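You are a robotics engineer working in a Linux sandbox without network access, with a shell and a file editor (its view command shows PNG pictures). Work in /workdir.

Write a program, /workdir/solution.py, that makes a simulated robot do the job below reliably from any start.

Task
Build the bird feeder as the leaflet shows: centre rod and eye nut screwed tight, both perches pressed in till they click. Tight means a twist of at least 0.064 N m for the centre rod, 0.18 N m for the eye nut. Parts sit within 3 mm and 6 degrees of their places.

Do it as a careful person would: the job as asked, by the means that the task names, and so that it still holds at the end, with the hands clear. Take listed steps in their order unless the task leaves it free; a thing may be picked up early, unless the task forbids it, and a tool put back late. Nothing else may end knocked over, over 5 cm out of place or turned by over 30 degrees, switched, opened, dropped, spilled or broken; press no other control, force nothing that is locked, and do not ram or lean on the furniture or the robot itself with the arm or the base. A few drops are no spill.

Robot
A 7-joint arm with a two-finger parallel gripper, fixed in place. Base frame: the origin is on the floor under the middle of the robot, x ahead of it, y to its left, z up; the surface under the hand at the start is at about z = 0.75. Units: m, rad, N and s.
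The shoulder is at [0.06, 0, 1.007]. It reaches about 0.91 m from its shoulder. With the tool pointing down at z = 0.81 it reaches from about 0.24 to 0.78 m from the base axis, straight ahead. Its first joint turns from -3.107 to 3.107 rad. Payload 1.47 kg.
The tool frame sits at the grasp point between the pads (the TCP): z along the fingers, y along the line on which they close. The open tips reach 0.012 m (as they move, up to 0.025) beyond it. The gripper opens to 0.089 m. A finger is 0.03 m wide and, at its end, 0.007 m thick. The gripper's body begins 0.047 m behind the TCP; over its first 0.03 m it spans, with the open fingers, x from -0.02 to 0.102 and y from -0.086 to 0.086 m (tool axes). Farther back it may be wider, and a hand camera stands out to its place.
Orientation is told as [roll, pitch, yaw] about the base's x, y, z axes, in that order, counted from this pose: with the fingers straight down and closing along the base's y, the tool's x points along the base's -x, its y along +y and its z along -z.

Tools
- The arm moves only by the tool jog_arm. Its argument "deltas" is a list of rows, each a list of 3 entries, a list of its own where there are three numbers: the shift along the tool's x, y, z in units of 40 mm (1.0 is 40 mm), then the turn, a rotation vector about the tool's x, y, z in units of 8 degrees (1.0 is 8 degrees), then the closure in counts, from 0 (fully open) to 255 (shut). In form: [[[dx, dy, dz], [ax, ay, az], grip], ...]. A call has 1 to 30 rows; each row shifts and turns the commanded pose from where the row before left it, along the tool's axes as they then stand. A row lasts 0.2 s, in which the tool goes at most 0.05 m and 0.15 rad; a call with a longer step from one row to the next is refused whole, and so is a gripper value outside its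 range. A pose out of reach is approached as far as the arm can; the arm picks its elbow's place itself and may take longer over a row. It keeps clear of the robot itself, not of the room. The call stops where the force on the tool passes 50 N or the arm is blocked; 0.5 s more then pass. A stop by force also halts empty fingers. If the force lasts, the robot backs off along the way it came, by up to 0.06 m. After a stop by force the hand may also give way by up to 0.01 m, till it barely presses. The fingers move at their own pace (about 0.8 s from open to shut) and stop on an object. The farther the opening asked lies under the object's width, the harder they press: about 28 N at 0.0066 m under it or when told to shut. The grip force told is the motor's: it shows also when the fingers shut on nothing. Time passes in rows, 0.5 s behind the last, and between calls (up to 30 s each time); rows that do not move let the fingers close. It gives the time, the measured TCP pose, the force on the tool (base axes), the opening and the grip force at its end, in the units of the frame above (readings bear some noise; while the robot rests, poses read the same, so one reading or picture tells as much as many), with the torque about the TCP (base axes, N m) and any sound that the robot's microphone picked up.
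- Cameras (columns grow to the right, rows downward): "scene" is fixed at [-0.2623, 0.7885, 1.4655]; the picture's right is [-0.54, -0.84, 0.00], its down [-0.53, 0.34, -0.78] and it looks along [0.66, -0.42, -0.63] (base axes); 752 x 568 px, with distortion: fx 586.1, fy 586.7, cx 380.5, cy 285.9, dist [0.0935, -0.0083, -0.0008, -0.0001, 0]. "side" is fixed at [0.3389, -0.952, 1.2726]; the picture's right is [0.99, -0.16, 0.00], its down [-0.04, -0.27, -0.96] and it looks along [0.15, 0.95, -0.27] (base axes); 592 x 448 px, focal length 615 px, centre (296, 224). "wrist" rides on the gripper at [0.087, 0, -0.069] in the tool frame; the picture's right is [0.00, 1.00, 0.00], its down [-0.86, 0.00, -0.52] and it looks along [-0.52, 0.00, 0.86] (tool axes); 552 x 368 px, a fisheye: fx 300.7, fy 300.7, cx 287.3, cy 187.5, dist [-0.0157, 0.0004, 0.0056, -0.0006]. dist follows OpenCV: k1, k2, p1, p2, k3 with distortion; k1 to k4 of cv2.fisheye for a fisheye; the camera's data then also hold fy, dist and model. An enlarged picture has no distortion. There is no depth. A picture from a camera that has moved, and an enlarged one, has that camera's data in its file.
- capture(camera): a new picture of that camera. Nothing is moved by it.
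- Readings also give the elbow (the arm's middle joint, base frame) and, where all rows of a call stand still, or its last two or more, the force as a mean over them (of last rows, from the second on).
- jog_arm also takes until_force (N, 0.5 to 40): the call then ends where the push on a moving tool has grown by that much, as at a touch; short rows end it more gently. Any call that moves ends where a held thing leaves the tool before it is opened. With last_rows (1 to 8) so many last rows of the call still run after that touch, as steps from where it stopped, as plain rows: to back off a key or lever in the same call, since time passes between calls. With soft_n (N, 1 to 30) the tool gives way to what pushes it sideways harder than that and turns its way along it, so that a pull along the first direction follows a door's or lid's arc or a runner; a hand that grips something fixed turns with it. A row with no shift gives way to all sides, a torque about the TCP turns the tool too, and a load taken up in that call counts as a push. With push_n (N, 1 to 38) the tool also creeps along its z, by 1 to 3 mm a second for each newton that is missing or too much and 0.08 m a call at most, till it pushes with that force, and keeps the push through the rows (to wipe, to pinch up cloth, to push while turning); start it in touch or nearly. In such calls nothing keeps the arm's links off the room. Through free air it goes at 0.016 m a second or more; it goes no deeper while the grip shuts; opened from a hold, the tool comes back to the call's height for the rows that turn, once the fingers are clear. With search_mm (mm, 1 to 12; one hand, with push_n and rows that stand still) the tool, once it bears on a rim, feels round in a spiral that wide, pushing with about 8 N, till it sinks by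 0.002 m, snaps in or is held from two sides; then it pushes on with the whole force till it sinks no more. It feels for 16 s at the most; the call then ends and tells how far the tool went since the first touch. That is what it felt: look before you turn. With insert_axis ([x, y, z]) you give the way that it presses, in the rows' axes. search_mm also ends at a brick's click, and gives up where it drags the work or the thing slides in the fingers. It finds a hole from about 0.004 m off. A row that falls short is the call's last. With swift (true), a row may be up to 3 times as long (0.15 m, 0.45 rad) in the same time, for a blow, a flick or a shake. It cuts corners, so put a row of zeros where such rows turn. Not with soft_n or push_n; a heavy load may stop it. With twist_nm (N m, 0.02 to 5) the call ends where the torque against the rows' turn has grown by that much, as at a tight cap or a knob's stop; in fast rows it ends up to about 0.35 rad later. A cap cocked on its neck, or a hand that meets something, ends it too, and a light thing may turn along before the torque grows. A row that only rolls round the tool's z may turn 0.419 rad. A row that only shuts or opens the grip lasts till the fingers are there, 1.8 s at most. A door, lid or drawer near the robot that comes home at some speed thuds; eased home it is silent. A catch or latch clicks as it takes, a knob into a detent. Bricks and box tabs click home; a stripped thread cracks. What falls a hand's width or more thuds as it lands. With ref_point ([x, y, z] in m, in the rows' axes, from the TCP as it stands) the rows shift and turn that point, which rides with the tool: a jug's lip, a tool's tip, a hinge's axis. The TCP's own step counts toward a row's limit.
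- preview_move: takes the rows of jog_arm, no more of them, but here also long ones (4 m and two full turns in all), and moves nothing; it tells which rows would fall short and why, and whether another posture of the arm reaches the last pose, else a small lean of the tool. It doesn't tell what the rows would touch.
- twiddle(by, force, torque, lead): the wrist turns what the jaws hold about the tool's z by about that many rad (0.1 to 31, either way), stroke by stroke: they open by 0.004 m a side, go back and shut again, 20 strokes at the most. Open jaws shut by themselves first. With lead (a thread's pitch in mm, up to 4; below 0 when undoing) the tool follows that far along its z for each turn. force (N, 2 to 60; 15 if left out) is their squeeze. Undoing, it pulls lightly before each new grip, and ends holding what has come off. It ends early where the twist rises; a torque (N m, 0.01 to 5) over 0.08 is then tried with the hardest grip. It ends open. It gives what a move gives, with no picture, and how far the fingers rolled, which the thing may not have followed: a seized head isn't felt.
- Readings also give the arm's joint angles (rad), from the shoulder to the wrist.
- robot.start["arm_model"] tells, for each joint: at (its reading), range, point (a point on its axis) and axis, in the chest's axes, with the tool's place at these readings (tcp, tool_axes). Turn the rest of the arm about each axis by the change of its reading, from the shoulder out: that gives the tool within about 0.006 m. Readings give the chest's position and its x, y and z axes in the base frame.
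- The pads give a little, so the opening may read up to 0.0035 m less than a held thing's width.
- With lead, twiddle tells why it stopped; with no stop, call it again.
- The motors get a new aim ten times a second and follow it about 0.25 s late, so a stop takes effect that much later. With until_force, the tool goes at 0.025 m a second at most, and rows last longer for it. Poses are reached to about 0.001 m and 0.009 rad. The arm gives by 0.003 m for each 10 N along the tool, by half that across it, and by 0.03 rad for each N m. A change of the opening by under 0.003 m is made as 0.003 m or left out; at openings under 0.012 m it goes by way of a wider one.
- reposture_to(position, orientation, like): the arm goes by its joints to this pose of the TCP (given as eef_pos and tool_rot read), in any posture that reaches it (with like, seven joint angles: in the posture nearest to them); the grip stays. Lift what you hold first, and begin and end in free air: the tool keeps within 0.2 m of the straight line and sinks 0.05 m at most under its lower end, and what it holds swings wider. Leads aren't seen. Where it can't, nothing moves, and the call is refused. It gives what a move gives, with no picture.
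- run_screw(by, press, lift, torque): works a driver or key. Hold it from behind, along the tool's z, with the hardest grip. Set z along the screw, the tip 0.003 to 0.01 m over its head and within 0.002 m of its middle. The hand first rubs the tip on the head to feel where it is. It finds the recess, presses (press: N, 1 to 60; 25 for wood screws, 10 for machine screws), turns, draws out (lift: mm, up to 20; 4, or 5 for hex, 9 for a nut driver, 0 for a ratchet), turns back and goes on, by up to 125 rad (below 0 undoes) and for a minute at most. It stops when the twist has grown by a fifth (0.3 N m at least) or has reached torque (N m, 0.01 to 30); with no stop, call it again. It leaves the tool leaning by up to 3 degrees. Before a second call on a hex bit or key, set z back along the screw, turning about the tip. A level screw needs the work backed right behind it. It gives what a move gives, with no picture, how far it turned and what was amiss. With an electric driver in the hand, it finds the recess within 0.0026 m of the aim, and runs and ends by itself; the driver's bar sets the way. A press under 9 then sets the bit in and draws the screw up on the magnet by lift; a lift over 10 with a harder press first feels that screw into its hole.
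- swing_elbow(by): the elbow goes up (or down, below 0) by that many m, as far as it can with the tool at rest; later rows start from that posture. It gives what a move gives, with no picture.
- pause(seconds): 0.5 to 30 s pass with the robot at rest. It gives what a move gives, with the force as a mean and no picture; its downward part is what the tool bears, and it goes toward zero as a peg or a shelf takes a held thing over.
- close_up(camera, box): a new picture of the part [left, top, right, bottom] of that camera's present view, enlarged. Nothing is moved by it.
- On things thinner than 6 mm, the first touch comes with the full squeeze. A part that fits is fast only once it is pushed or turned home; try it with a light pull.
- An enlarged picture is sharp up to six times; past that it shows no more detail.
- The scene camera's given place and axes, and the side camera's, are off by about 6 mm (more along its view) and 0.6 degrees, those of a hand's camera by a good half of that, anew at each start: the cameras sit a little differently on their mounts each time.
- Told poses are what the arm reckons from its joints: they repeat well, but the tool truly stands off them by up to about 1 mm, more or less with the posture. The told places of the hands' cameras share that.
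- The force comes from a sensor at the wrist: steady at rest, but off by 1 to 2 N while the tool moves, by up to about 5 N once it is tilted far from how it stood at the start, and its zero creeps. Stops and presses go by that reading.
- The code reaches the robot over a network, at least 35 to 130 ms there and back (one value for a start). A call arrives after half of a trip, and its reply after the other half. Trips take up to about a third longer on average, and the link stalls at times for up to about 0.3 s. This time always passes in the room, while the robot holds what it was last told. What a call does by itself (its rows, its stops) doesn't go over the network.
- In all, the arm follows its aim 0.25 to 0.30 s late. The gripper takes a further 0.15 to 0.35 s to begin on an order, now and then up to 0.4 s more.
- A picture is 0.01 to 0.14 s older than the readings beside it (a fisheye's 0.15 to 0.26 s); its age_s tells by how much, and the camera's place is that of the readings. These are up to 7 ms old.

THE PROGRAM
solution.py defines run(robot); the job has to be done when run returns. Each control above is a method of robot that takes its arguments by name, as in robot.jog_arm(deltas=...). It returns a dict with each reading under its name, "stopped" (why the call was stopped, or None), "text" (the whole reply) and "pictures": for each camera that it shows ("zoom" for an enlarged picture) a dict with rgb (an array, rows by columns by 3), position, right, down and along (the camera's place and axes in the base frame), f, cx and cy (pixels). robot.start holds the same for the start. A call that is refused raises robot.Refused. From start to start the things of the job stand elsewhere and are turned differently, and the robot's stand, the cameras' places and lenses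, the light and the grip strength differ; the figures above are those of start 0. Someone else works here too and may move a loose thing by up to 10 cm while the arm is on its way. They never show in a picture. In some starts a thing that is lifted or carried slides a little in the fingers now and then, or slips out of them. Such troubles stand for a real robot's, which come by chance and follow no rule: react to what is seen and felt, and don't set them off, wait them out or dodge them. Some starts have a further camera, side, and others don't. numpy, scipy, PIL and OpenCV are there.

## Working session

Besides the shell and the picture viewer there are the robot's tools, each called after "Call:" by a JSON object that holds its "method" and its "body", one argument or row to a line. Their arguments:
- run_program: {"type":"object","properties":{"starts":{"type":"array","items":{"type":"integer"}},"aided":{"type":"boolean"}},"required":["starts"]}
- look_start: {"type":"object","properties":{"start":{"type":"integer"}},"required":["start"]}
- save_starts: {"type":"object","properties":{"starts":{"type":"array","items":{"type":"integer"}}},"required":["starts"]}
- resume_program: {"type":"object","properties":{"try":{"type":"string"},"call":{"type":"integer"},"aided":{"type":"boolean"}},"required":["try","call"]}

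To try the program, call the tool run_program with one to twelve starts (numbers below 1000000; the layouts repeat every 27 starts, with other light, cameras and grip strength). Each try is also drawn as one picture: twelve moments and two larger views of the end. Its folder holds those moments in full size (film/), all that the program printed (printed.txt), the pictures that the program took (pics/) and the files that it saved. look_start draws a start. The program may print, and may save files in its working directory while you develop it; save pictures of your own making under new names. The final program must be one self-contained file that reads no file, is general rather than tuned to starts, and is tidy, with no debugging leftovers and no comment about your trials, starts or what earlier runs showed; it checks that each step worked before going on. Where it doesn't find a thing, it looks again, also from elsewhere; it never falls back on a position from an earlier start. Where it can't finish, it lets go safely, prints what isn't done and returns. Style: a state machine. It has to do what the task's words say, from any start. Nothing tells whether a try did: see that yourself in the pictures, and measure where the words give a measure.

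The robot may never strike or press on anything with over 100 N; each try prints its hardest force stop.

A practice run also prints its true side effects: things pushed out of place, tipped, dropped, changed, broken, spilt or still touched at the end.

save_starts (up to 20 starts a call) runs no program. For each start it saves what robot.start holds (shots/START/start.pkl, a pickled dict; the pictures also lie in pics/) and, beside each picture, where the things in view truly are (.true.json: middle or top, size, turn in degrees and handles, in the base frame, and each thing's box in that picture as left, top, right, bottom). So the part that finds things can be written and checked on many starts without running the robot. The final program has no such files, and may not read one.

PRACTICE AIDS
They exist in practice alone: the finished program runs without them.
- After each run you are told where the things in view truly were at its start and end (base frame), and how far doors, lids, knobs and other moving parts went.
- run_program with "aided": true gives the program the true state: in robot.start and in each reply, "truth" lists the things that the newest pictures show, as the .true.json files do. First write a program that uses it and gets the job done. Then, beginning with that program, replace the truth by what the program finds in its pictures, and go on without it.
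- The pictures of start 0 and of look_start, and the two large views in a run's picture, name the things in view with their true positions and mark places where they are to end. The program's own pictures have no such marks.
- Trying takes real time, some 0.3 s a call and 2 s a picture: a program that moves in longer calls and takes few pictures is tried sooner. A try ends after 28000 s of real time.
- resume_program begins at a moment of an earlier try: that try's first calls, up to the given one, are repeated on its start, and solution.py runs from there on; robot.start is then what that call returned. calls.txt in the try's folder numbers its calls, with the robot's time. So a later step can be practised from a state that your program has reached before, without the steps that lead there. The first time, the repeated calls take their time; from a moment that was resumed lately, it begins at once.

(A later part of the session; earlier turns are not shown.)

View /tmp/a.png

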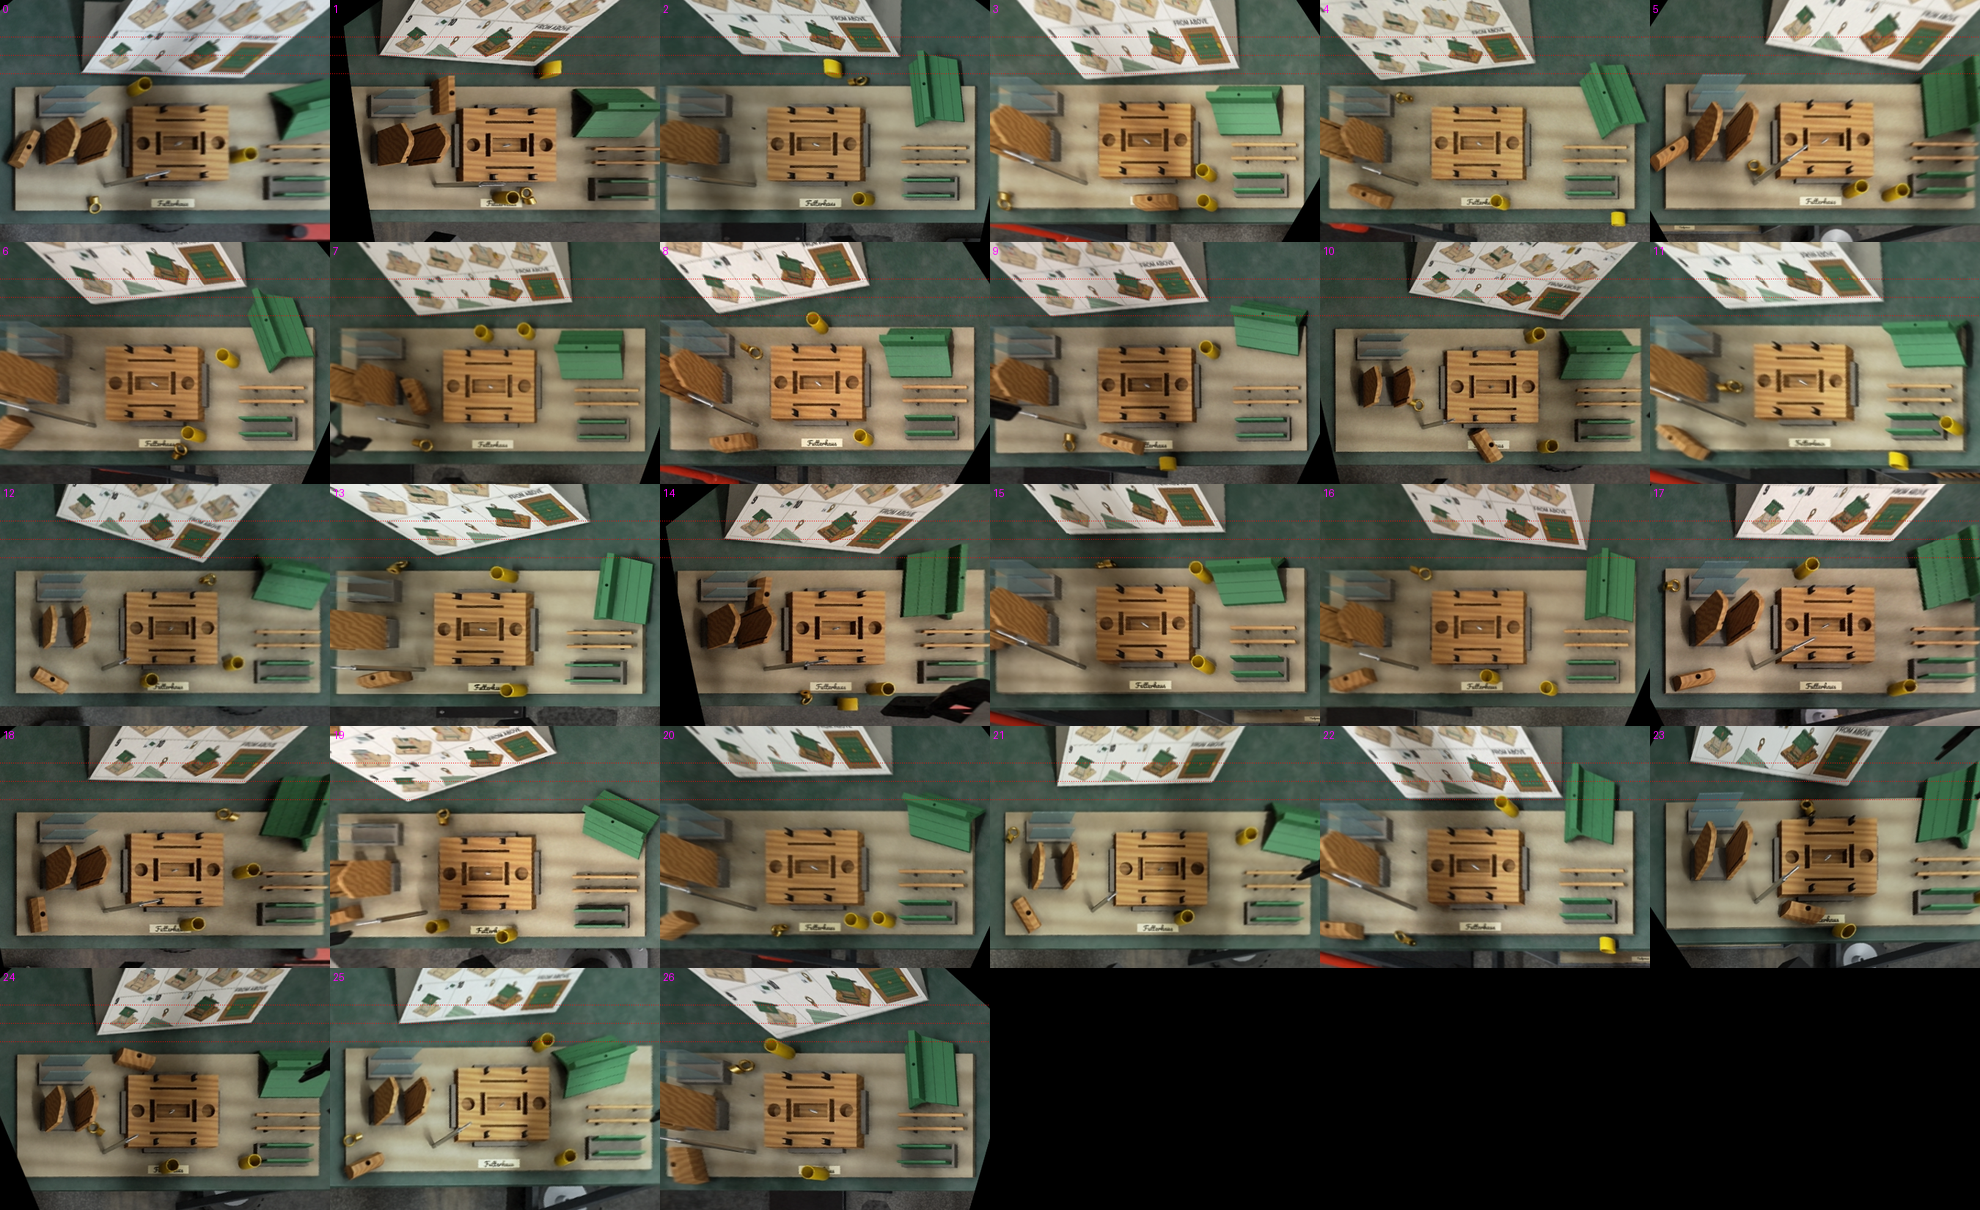

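View /tmp/b.png

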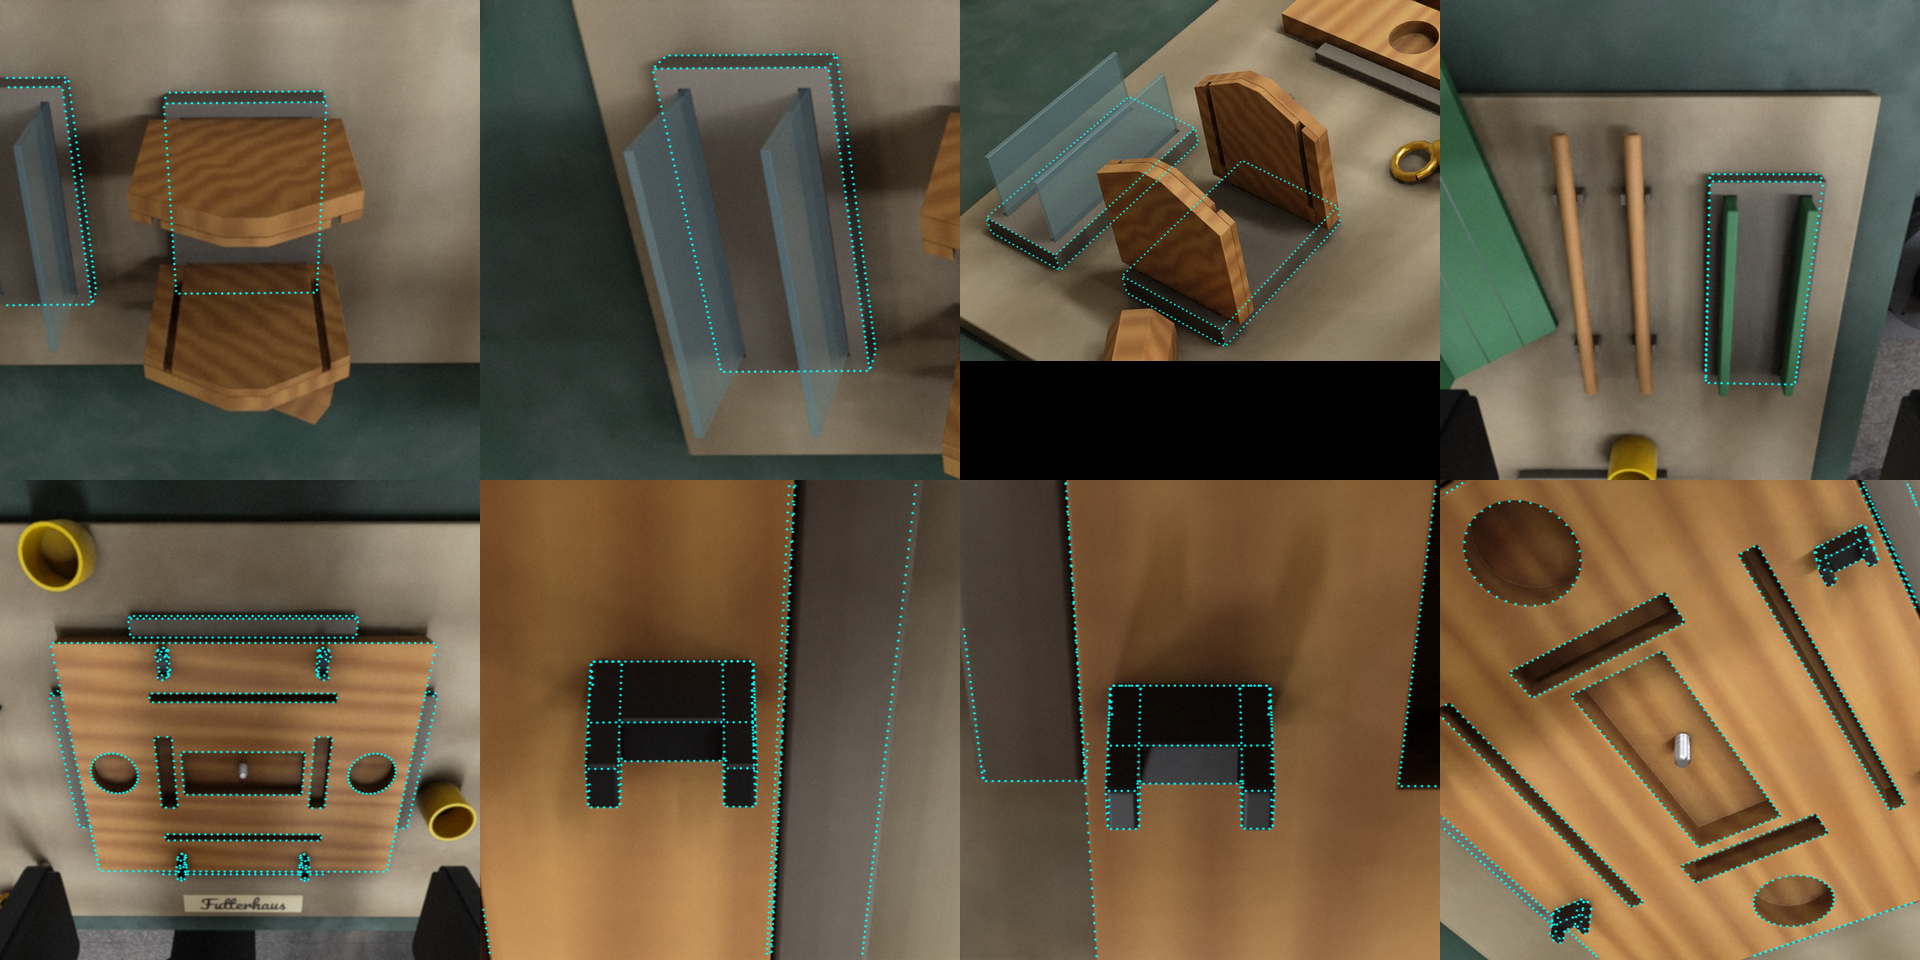

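```bash
cd /workdir; ls; ls dev dev/src runs; wc -l dev/src/*
```

```text
dev
pics
runs
shots
solution.py
start0
dev:
core.py
f1.py
f2.py
fitfloor.py
grid.py
mont.py
p1.py
p2.py
p3.py
p4.py
p5.py
pfit.py
plib.py
src

dev/src:
a_geometry.py
b_shapes.py
c_vision.py
d_arm.py

runs:
003_start5
004_start0
005_start0
006_start0
007_start0
008_start0
009_start20
  212 dev/src/a_geometry.py
   19 dev/src/b_shapes.py
  164 dev/src/c_vision.py
  164 dev/src/d_arm.py
  559 total
```

```bash
cd /workdir; cat dev/src/a_geometry.py dev/src/b_shapes.py
```

```text
"""Builds the bird feeder of the leaflet with one arm, a hand camera and a wrist force sensor.

Lengths are in mm and poses are 4 x 4 matrices; only the class Arm speaks the robot's units.
"""
import itertools

import cv2
import numpy as np
from scipy.ndimage import gaussian_filter1d
from scipy.spatial import ConvexHull
from scipy.spatial.transform import Rotation

# ----------------------------------------------------------------------------------------------
# Geometry
# ----------------------------------------------------------------------------------------------
X, Y, Z = np.eye(3)
rad = np.radians


def unit(vector):
    return np.asarray(vector, float) / (np.linalg.norm(vector) + 1e-12)


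def shift(x, y=None, z=None):
    pose = np.eye(4)
    pose[:3, 3] = x if y is None else (x, y, z)
    return pose


def turn(rotation_vector):
    pose = np.eye(4)
    pose[:3, :3] = cv2.Rodrigues(np.asarray(rotation_vector, float))[0]
    return pose


def frame(origin, y_axis, z_axis):
    """The pose with this origin and z axis whose y axis is nearest to y_axis."""
    pose = shift(origin)
    z_axis = unit(z_axis)
    x_axis = unit(np.cross(y_axis, z_axis))
    pose[:3, :3] = np.column_stack([x_axis, np.cross(z_axis, x_axis), z_axis])
    return pose


def motion(six):
    """A small motion from three shifts and a rotation vector."""
    return shift(six[:3]) @ turn(six[3:])


def inverse(pose):
    result = np.eye(4)
    result[:3, :3] = pose[:3, :3].T
    result[:3, 3] = -pose[:3, :3].T @ pose[:3, 3]
    return result


def apply(pose, points):
    return np.asarray(points, float) @ pose[:3, :3].T + pose[:3, 3]


def rotation_vector(pose):
    return Rotation.from_matrix(pose[:3, :3]).as_rotvec()


def difference(a, b):
    """The motion, as six numbers in a's axes, that takes pose a to pose b."""
    step = inverse(a) @ b
    return np.concatenate([step[:3, 3], rotation_vector(step)])


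def apart(a, b):
    """The distance and the angle between two poses."""
    six = difference(a, b)
    return np.linalg.norm(six[:3]), np.linalg.norm(six[3:])


def between(a, b, share):
    return a @ motion(difference(a, b) * share)


def raised(pose, height):
    return shift(0, 0, height) @ pose


def heading(vector):
    return np.arctan2(vector[1], vector[0])


def angle_between(a, b):
    return np.arccos(np.clip(unit(a) @ unit(b), -1, 1))


def ring(centre, radius, axis=Z, count=24):
    angles = np.arange(count) * 2 * np.pi / count
    axes = frame(centre, Y if abs(axis[1]) < 0.9 else X, axis)
    return apply(axes, np.column_stack([np.cos(angles), np.sin(angles), 0 * angles]) * radius)


def rectangle(x, y, z, length, width):
    signs = np.array([(-1, -1, 0), (1, -1, 0), (1, 1, 0), (-1, 1, 0)])
    return signs * (length / 2, width / 2, 0) + (x, y, z)


class Solid:
    """A convex body."""

    def __init__(self, corners):
        hull = ConvexHull(corners)
        self.corners = hull.points[hull.vertices]
        self.triangles = hull.points[hull.simplices]
        planes = np.unique(hull.equations.round(5), axis=0)
        self.normals, self.offsets = planes[:, :3], planes[:, 3]
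        self.centre = self.corners.mean(0)
        self.radius = np.linalg.norm(self.corners - self.centre, axis=1).max()

    def distance(self, points):
        """A lower bound of the distance of points, negative inside."""
        return (points @ self.normals.T + self.offsets).max(1)

    def hides(self, eye, points, skin):
        """Whether the body, grown by skin, cuts the lines from the eye to the points."""
        start = self.normals @ eye + self.offsets - skin
        slope = (points - eye) @ self.normals.T
        cut = -start / np.where(np.abs(slope) < 1e-9, 1e-9, slope)
        enter = np.where(slope <= -1e-9, cut, 0).max(1)
        leave = np.minimum(np.where(slope > -1e-9, cut, 1).min(1), 1)
        return enter < leave

    def surface(self, spacing):
        """Points spread over the faces."""
        points = [self.corners]
        for a, b, c in self.triangles:
            count = int(max(np.linalg.norm([a - b, b - c, c - a], axis=1)) / spacing) + 1
            u, v = np.mgrid[:count + 1, :count + 1].reshape(2, -1, 1) / count
            points.append((a + u * (b - a) + v * (c - a))[(u + v)[:, 0] <= 1.0001])
        points = np.concatenate(points)
        cells = np.floor(points / (0.7 * spacing)).astype(int)
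        return np.concatenate([self.corners, points[np.unique(cells, axis=0, return_index=True)[1]]])


class Shape:
    """A rigid thing: convex solids, and the straight and round outlines that a camera sees."""

    def __init__(self):
        self.solids, self.lines, self.tubes = [], [], []
        self._cloud = None

    def loop(self, points):
        self.lines += list(zip(points, np.roll(points, -1, axis=0)))
        return self

    def prism(self, outline, sweep, drawn=True):
        outline = np.asarray(outline, float)
        self.solids.append(Solid(np.concatenate([outline, outline + sweep])))
        if drawn:
            self.loop(outline).loop(outline + sweep)
            self.lines += list(zip(outline, outline + sweep))
        return self

    def box(self, x, y, z, length, width, height, drawn=True):
        return self.prism(rectangle(x, y, z, length, width), height * Z, drawn)

    def cylinder(self, a, b, radius, ends=True):
        a, b = np.asarray(a, float), np.asarray(b, float)
        self.prism(ring(a, radius, unit(b - a), 16), b - a, drawn=False)
        self.tubes.append((a, b, radius))
        if ends:
            self.loop(ring(a, radius, unit(b - a), 32)).loop(ring(b, radius, unit(b - a), 32))
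        return self

    @property
    def corners(self):
        return np.concatenate([solid.corners for solid in self.solids])

    @property
    def cloud(self):
        if self._cloud is None:
            self._cloud = np.concatenate([solid.surface(3.0) for solid in self.solids])
        return self._cloud

    def distance(self, points, limit=30.0):
        """The least distance of the points, counted up to the limit."""
        for solid in self.solids:
            near = points[np.abs(points - solid.centre).max(1) < solid.radius + max(limit, 0)]
            if len(near):
                limit = min(limit, solid.distance(near).min())
        return limit

    def hides(self, eye, points, skin):
        hidden = np.zeros(len(points), bool)
        rays = points - eye
        rays /= np.linalg.norm(rays, axis=1, keepdims=True)
        for solid in self.solids:
            near = np.linalg.norm(np.cross(rays, solid.centre - eye), axis=1) < solid.radius + 2 * abs(skin)
            if near.any():
                hidden[near] |= solid.hides(eye, points[near], skin)
        return hidden

    def outline(self, eye):
        """The lines of the shape with the flanks of its tubes, as seen from the eye."""
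        lines = list(self.lines)
        for a, b, radius in self.tubes:
            axis = unit(b - a)
            out = eye - a - axis * ((eye - a) @ axis)
            lean = min(radius / (np.linalg.norm(out) + 1e-9), 1.0)
            if lean < 0.8:
                for side in (-1, 1):
                    flank = lean * unit(out) + side * np.sqrt(1 - lean ** 2) * np.cross(axis, unit(out))
                    lines.append((a + radius * flank, b + radius * flank))
        return np.array(lines, float)


# ----------------------------------------------------------------------------------------------
# The kit and the gripper. The board's frame lies on its top, under the middle of the feeder floor.
# ----------------------------------------------------------------------------------------------
FLOOR_TOP = 18.0


def floor_shape():
    shape = Shape().box(0, 0, 0, 240, 190, FLOOR_TOP, drawn=False)
    shape.loop(rectangle(0, 0, FLOOR_TOP, 240.6, 190.6)).loop(rectangle(0, 0, FLOOR_TOP, 88.4, 36.4))
    for side in (-1, 1):
        shape.loop(rectangle(side * 56, 0, FLOOR_TOP, 12.4, 60.4))
        shape.loop(rectangle(0, side * 59, FLOOR_TOP, 124.4, 6.4))
        shape.loop(ring((side * 94, 0, FLOOR_TOP), 17.2, count=36))
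    return shape


def tip_depth(gap):
    """How far the finger tips reach beyond the tool's origin."""
    return np.sqrt(55 ** 2 - (gap / 2 - 9) ** 2) - 30.1
```

```bash
cd /workdir; cat dev/src/c_vision.py dev/src/d_arm.py
```

```text
# ----------------------------------------------------------------------------------------------
# Fitting shapes to pictures
# ----------------------------------------------------------------------------------------------
class View:
    """A picture without distortion, the pose of its camera, and the things that block its sight."""

    def __init__(self, rgb, focal, centre, pose, blockers=()):
        self.rgb, self.focal, self.centre, self.pose = rgb, focal, np.asarray(centre, float), pose
        self.blockers = list(blockers)
        self.size = np.array(rgb.shape[1::-1])
        self.tones = np.log(cv2.GaussianBlur(rgb.astype(np.float32), (0, 0), 0.8) + 25)

    @property
    def eye(self):
        return self.pose[:3, 3]

    def project(self, points):
        local = apply(inverse(self.pose), points)
        return local[..., :2] / np.maximum(local[..., 2:], 1.0) * self.focal + self.centre

    def shows(self, pixels, margin=0):
        return ((pixels >= margin) & (pixels <= self.size - 1 - margin)).all(-1)

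    def rays(self, pixels):
        flat = (np.asarray(pixels, float) - self.centre) / self.focal
        return np.concatenate([flat, np.ones_like(flat[..., :1])], -1) @ self.pose[:3, :3].T

    def on_level(self, pixels, height):
        """Where the rays through these pixels meet a level plane."""
        rays = self.rays(pixels)
        return self.eye + rays * ((height - self.eye[2]) / np.minimum(rays[..., 2:], -1e-3))

    def hidden(self, points, others=(), skin=1.0):
        hidden = np.zeros(len(points), bool)
        for shape, pose in [*self.blockers, *others]:
            back = inverse(pose)
            hidden |= shape.hides(apply(back, self.eye), apply(back, points), skin)
        return hidden

    def silhouette(self, shape, pose):
        mask = np.zeros(self.rgb.shape[:2], np.uint8)
        for solid in shape.solids:
            corners = apply(pose, solid.corners)
            corners = corners[apply(inverse(self.pose), corners)[:, 2] > 8]
            if len(corners) > 2:
                pixels = np.clip(self.project(corners), -8000, 8000).round().astype(np.int32)
                cv2.fillConvexPoly(mask, cv2.convexHull(pixels), 1)
        return mask.astype(bool)


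class Probes:
    """Short scans across the visible outlines of a shape, and the edges that they meet."""

    SPACING = 7.0
    FAINT = 0.018

    def __init__(self, shape, pose, view, others, span):
        self.span = span
        eye = apply(inverse(pose), view.eye)
        lines = shape.outline(eye)
        ends = view.project(apply(pose, lines))
        counts = np.clip(np.linalg.norm(ends[:, 1] - ends[:, 0], axis=1) / self.SPACING, 1, 150).astype(int)
        index = np.repeat(np.arange(len(lines)), counts)
        share = np.concatenate([(np.arange(count) + 0.5) / count for count in counts])[:, None]
        points = lines[index, 0] * (1 - share) + lines[index, 1] * share
        pixels = view.project(apply(pose, points))
        keep = view.shows(pixels, 3)
        if keep.any():
            keep[keep] = ~shape.hides(eye, points[keep], -0.25) & ~view.hidden(apply(pose, points[keep]), others, 0.3)
        self.points, self.pixels, index = points[keep], pixels[keep], index[keep]
        along = ends[index, 1] - ends[index, 0]
        length = np.linalg.norm(along, axis=1, keepdims=True) + 1e-9
        self.worth = np.minimum(length[:, 0] / self.SPACING, 1.0)
        along /= length
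        self.across = along[:, ::-1] * (1, -1)
        self.slopes = np.zeros((len(index), 6))
        for k, step in enumerate(np.diag([0.01] * 3 + [1e-4] * 3)):
            moved = view.project(apply(pose @ motion(step), self.points))
            self.slopes[:, k] = ((moved - self.pixels) * self.across).sum(1) / step[k]
        self.strength = self.scan(view, along) if len(index) else np.zeros((0, 2 * span + 1))

    def scan(self, view, along):
        steps = np.arange(-self.span - 1, self.span + 2)[None, :, None]
        profile = 0
        for side in (-2.5, 0, 2.5):
            where = ((self.pixels + side * along)[:, None] + steps * self.across[:, None]).astype(np.float32)
            profile += cv2.remap(view.tones, where, None, cv2.INTER_LINEAR, borderMode=cv2.BORDER_REPLICATE) / 3
        change = (profile[:, 2:] - profile[:, :-2]) / 2
        grey = change.mean(2, keepdims=True)
        return np.sqrt(grey[..., 0] ** 2 + 4 * ((change - grey) ** 2).mean(2))

    def peaks(self):
        """For each scan, how much of an edge each pixel is, from 0 to 1."""
        strength = np.pad(self.strength, ((0, 0), (1, 1)), mode="edge")
        top = (self.strength > strength[:, :-2]) & (self.strength >= strength[:, 2:])
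        return top * self.strength ** 2 / (self.strength ** 2 + self.FAINT ** 2) * self.worth[:, None]

    def nearest(self, width):
        """The offset of the edge that each scan meets near its middle, and its weight."""
        peaks = self.peaks()
        steps = np.arange(-self.span, self.span + 1)
        best = np.clip((peaks * self.strength ** 0.5 * np.exp(-0.5 * (steps / width) ** 2)).argmax(1),
                       1, 2 * self.span - 1)
        rows = np.arange(len(best))
        low, mid, high = (self.strength[rows, best + k] for k in (-1, 0, 1))
        fine = np.clip(0.5 * (low - high) / np.minimum(low - 2 * mid + high, -1e-9), -0.5, 0.5)
        return steps[best] + fine, peaks[rows, best]


def search_edges(probes, spread, tries=2500):
    """The motion within the spread that puts the most scans on an edge."""
    span = probes[0].span
    peaks = np.concatenate([probe.peaks() for probe in probes])
    slopes = np.concatenate([probe.slopes for probe in probes])
    thin = len(peaks) // 500 + 1
    peaks, slopes = np.pad(peaks[::thin], ((0, 0), (1, 1))), slopes[::thin]
    rows = np.arange(len(peaks))
    chance = np.random.default_rng(0)
    moves, scale, blur = np.zeros((1, 6)), 0.5, max(span / 9, 1.2)
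    while True:
        blurred = gaussian_filter1d(peaks, blur, axis=1, mode="constant") * blur * 2.5
        blurred = np.tanh(1.3 * blurred)
        blurred[:, [0, -1]] = 0
        fresh = moves[chance.integers(len(moves), size=tries)] + chance.normal(size=(tries, 6)) * spread * scale
        moves = np.concatenate([moves, np.clip(fresh, -1.3 * spread, 1.3 * spread)])
        columns = np.clip(np.rint(moves @ slopes.T).astype(int) + span + 1, 0, 2 * span + 2)
        score = blurred[rows, columns].mean(1) - 0.008 * ((moves / (spread + 1e-9)) ** 2).sum(1)
        moves = moves[np.argsort(-score)[:20]]
        scale, blur, tries = scale * 0.4, max(blur * 0.6, 1.2), 800
        if scale < 0.02:
            return moves[0]


def fit(shape, pose, views, spread, others=(), search=True):
    """Moves a shape, by about the spread (mm, degrees; own axes), till its outlines lie on edges.

    Returns the pose, the share of the outline that found an edge, and the length of that outline.
    """
    spread = np.concatenate([spread[:3], rad(spread[3:])])
    start = pose
    if search:
        probes = [Probes(shape, pose, view, others, 2) for view in views]
        sway = np.concatenate([np.linalg.norm(probe.slopes * spread, axis=1) for probe in probes])
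        if len(sway) < 6:
            return pose, 0.0, 0
        span = int(np.clip(np.percentile(sway, 90) * 1.1, 5, 110))
        pose = pose @ motion(search_edges([Probes(shape, pose, view, others, span) for view in views], spread))
    stiffness = 1 / (spread + 1e-6) ** 2
    for width in (3.0, 2.0, 1.5, 1.2, 1.2):
        probes = [Probes(shape, pose, view, others, 6) for view in views]
        if sum(len(probe.points) for probe in probes) < 6:
            return pose, 0.0, 0
        offsets, weights = np.concatenate([probe.nearest(width) for probe in probes], axis=1)
        slopes = np.concatenate([probe.slopes for probe in probes])
        step = np.zeros(6)
        for _ in range(4):
            trust = weights / (1 + ((offsets - slopes @ step) / (0.6 * width)) ** 2) ** 2
            step = np.linalg.solve(slopes.T * trust @ slopes + np.diag(stiffness),
                                   slopes.T * trust @ offsets - stiffness * difference(start, pose))
        pose = pose @ motion(step)
    worth = sum(probe.worth.sum() for probe in probes)
    return pose, (weights * np.exp(-0.5 * ((offsets - slopes @ step) / 1.5) ** 2)).sum() / worth, worth


# ----------------------------------------------------------------------------------------------
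# The arm
# ----------------------------------------------------------------------------------------------
DOWN = turn(np.pi * Y)
WIDE_OPEN = 88.8


class Setback(Exception):
    """A step did not go as planned."""


class Kinematics:
    """The arm's joint model, for telling which poses it reaches and how the wrist has to turn."""

    def __init__(self, start):
        model = start["arm_model"]
        chest = shift(np.array(start["chest position"]) * 1000)
        chest[:3, :3] = np.array(start["chest axes"]).T
        self.zero = np.array(model["at"])
        self.low, self.high = np.array(model["range"]).T
        self.points = apply(chest, np.array(model["point"]) * 1000)
        self.axes = np.array([unit(chest[:3, :3] @ axis) for axis in model["axis"]])
        self.tool = chest @ frame(np.array(model["tcp"]) * 1000, *model["tool_axes"][1:])

    def forward(self, joints):
        """The tool's pose, and how it moves with each joint."""
        pose = np.eye(4)
        points, axes = np.empty((2, 7, 3))
        for k in range(7):
            points[k], axes[k] = apply(pose, self.points[k]), pose[:3, :3] @ self.axes[k]
            step = turn(self.axes[k] * (joints[k] - self.zero[k]))
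            step[:3, 3] = self.points[k] - step[:3, :3] @ self.points[k]
            pose = pose @ step
        pose = pose @ self.tool
        return pose, np.vstack([np.cross(axes, pose[:3, 3] - points).T / 300, axes.T])

    def solve(self, pose, seed=None):
        """Joint angles with the elbow up that reach the pose with room to spare, or None."""
        if seed is None:
            bearing = heading(pose[:3, 3] - 250 * pose[:3, 2] - self.points[0])
            seed = np.array([bearing, 0.4, 0, 1.5, 0, 1.1, 0])
            seed[6] = rotation_vector(inverse(self.forward(seed)[0]) @ pose)[2]
        joints = np.array(seed, float)
        moving = [0, 1, 3, 4, 5, 6]
        for _ in range(30):
            now, slopes = self.forward(joints)
            error = np.concatenate([(pose - now)[:3, 3] / 300, cv2.Rodrigues(pose[:3, :3] @ now[:3, :3].T)[0][:, 0]])
            if np.linalg.norm(error) < 1e-3:
                joints[6] = (joints[6] + np.pi) % (2 * np.pi) - np.pi
                roomy = (joints > self.low + 0.1).all() and (joints < self.high - 0.1).all()
                return joints if roomy and joints[3] > 0.3 and abs(joints[4]) < 2.0 else None
            slopes = slopes[:, moving]
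            step = np.linalg.solve(slopes.T @ slopes + 1e-3 * np.eye(6), slopes.T @ error)
            joints[moving] += step * min(1.0, 0.5 / np.abs(step).max())
        return None


class Arm:
    """Moves the tool to poses and keeps the newest readings."""

    ROW_SHIFT, ROW_TURN, ROWS = 40.0, rad(8), 30

    def __init__(self, robot):
        self.robot = robot
        self.reply = robot.start
        self.kinematics = Kinematics(robot.start)
        self.aim = self.pose
        self.closure = 0
        self.sounds = ""

    @property
    def pose(self):
        pose = shift(np.array(self.reply["eef_pos"]) * 1000)
        pose[:3, :3] = Rotation.from_euler("xyz", self.reply["tool_rot"]).as_matrix()
        return pose @ DOWN

    @property
    def gap(self):
        return self.reply["finger_gap"] * 1000

    @property
    def force(self):
        return np.array(self.reply.get("mean force", self.reply["wrist_force"]))

    @property
    def joints(self):
        return np.array(self.reply["joint angles"])

    def call(self, control, **arguments):
        try:
            self.reply = getattr(self.robot, control)(**arguments)
        except self.robot.Refused as refusal:
            raise Setback(f"{control} was refused: {refusal}") from refusal
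        self.sounds += " ".join(line for line in self.reply["text"].splitlines() if "sound" in line or "heard" in line)
        return self.reply["stopped"]

    def follow(self, waypoints, step=35.0, swing=0.13, **options):
        """Goes straight from waypoint to waypoint. Returns why it stopped early, or None."""
        path = [self.aim]
        for goal in waypoints:
            start = path[-1]
            distance, angle = apart(start, goal)
            count = max(1, int(np.ceil(max(distance / step, angle / swing) - 1e-6)))
            path += [between(start, goal, (k + 1) / count) for k in range(count)]
        for first in range(0, len(path) - 1, self.ROWS):
            piece = path[first:first + self.ROWS + 1]
            moves = [difference(a, b) for a, b in itertools.pairwise(piece)]
            rows = [[(move[:3] / self.ROW_SHIFT).tolist(), (move[3:] / self.ROW_TURN).tolist(), self.closure]
                    for move in moves]
            stopped = self.call("jog_arm", deltas=rows, **options)
            self.aim = piece[-1]
            if stopped:
                self.aim = self.nearest_on(piece)
                return stopped
        return None

    def nearest_on(self, path):
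        """Where on a path that was cut short the commanded pose has stayed."""
        pose = self.pose
        poses = [between(a, b, share) for a, b in itertools.pairwise(path) for share in np.linspace(0, 1, 21)]
        nearest = min(poses, key=lambda other: np.dot(apart(pose, other), (1, 100)))
        return nearest if np.dot(apart(pose, nearest), (1, 100)) < 4 else pose

    def move(self, *waypoints, step=35.0, **options):
        """Goes through free air."""
        stopped = self.follow(waypoints, step, **options)
        if stopped:
            raise Setback(f"the arm was stopped: {stopped}")
        distance, angle = apart(self.pose, self.aim)
        if distance > 1.5 or angle > 0.014:
            self.aim = self.pose
            if self.follow(waypoints[-1:], step, **options) or apart(self.pose, waypoints[-1])[0] > 4:
                self.aim = self.pose
                raise Setback("the arm does not reach its aim")

    def rest(self, rows=2, **options):
        return self.follow([self.aim] * rows, **options)

    def set_gap(self, gap):
        self.closure = int(np.clip(round(255 * (1 - gap / WIDE_OPEN)), 0, 255))
        self.rest(1)

    def reposture(self, pose, joints):
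        stopped = self.call("reposture_to", position=(pose[:3, 3] / 1000).tolist(), like=joints.tolist(),
                            orientation=Rotation.from_matrix((pose @ DOWN)[:3, :3]).as_euler("xyz").tolist())
        self.aim = self.pose if stopped else pose
        if stopped:
            raise Setback(f"the arm was stopped: {stopped}")

    def route(self, start, goal):
        """A straight way on which the tool turns as the joints allow."""
        first, last = self.kinematics.solve(start), self.kinematics.solve(goal)
        if last is None:
            raise Setback("a pose is out of reach")
        first = self.joints if first is None else first
        count = int(max(apart(start, goal)[0] / 35, np.abs(last - first)[4:].max() / 0.12)) + 1
        way = []
        for share in np.arange(1, count) / count:
            pose = self.kinematics.forward(first + share * (last - first))[0]
            pose[:3, 3] = start[:3, 3] + share * (goal - start)[:3, 3]
            way.append(pose)
        return way + [goal]
```

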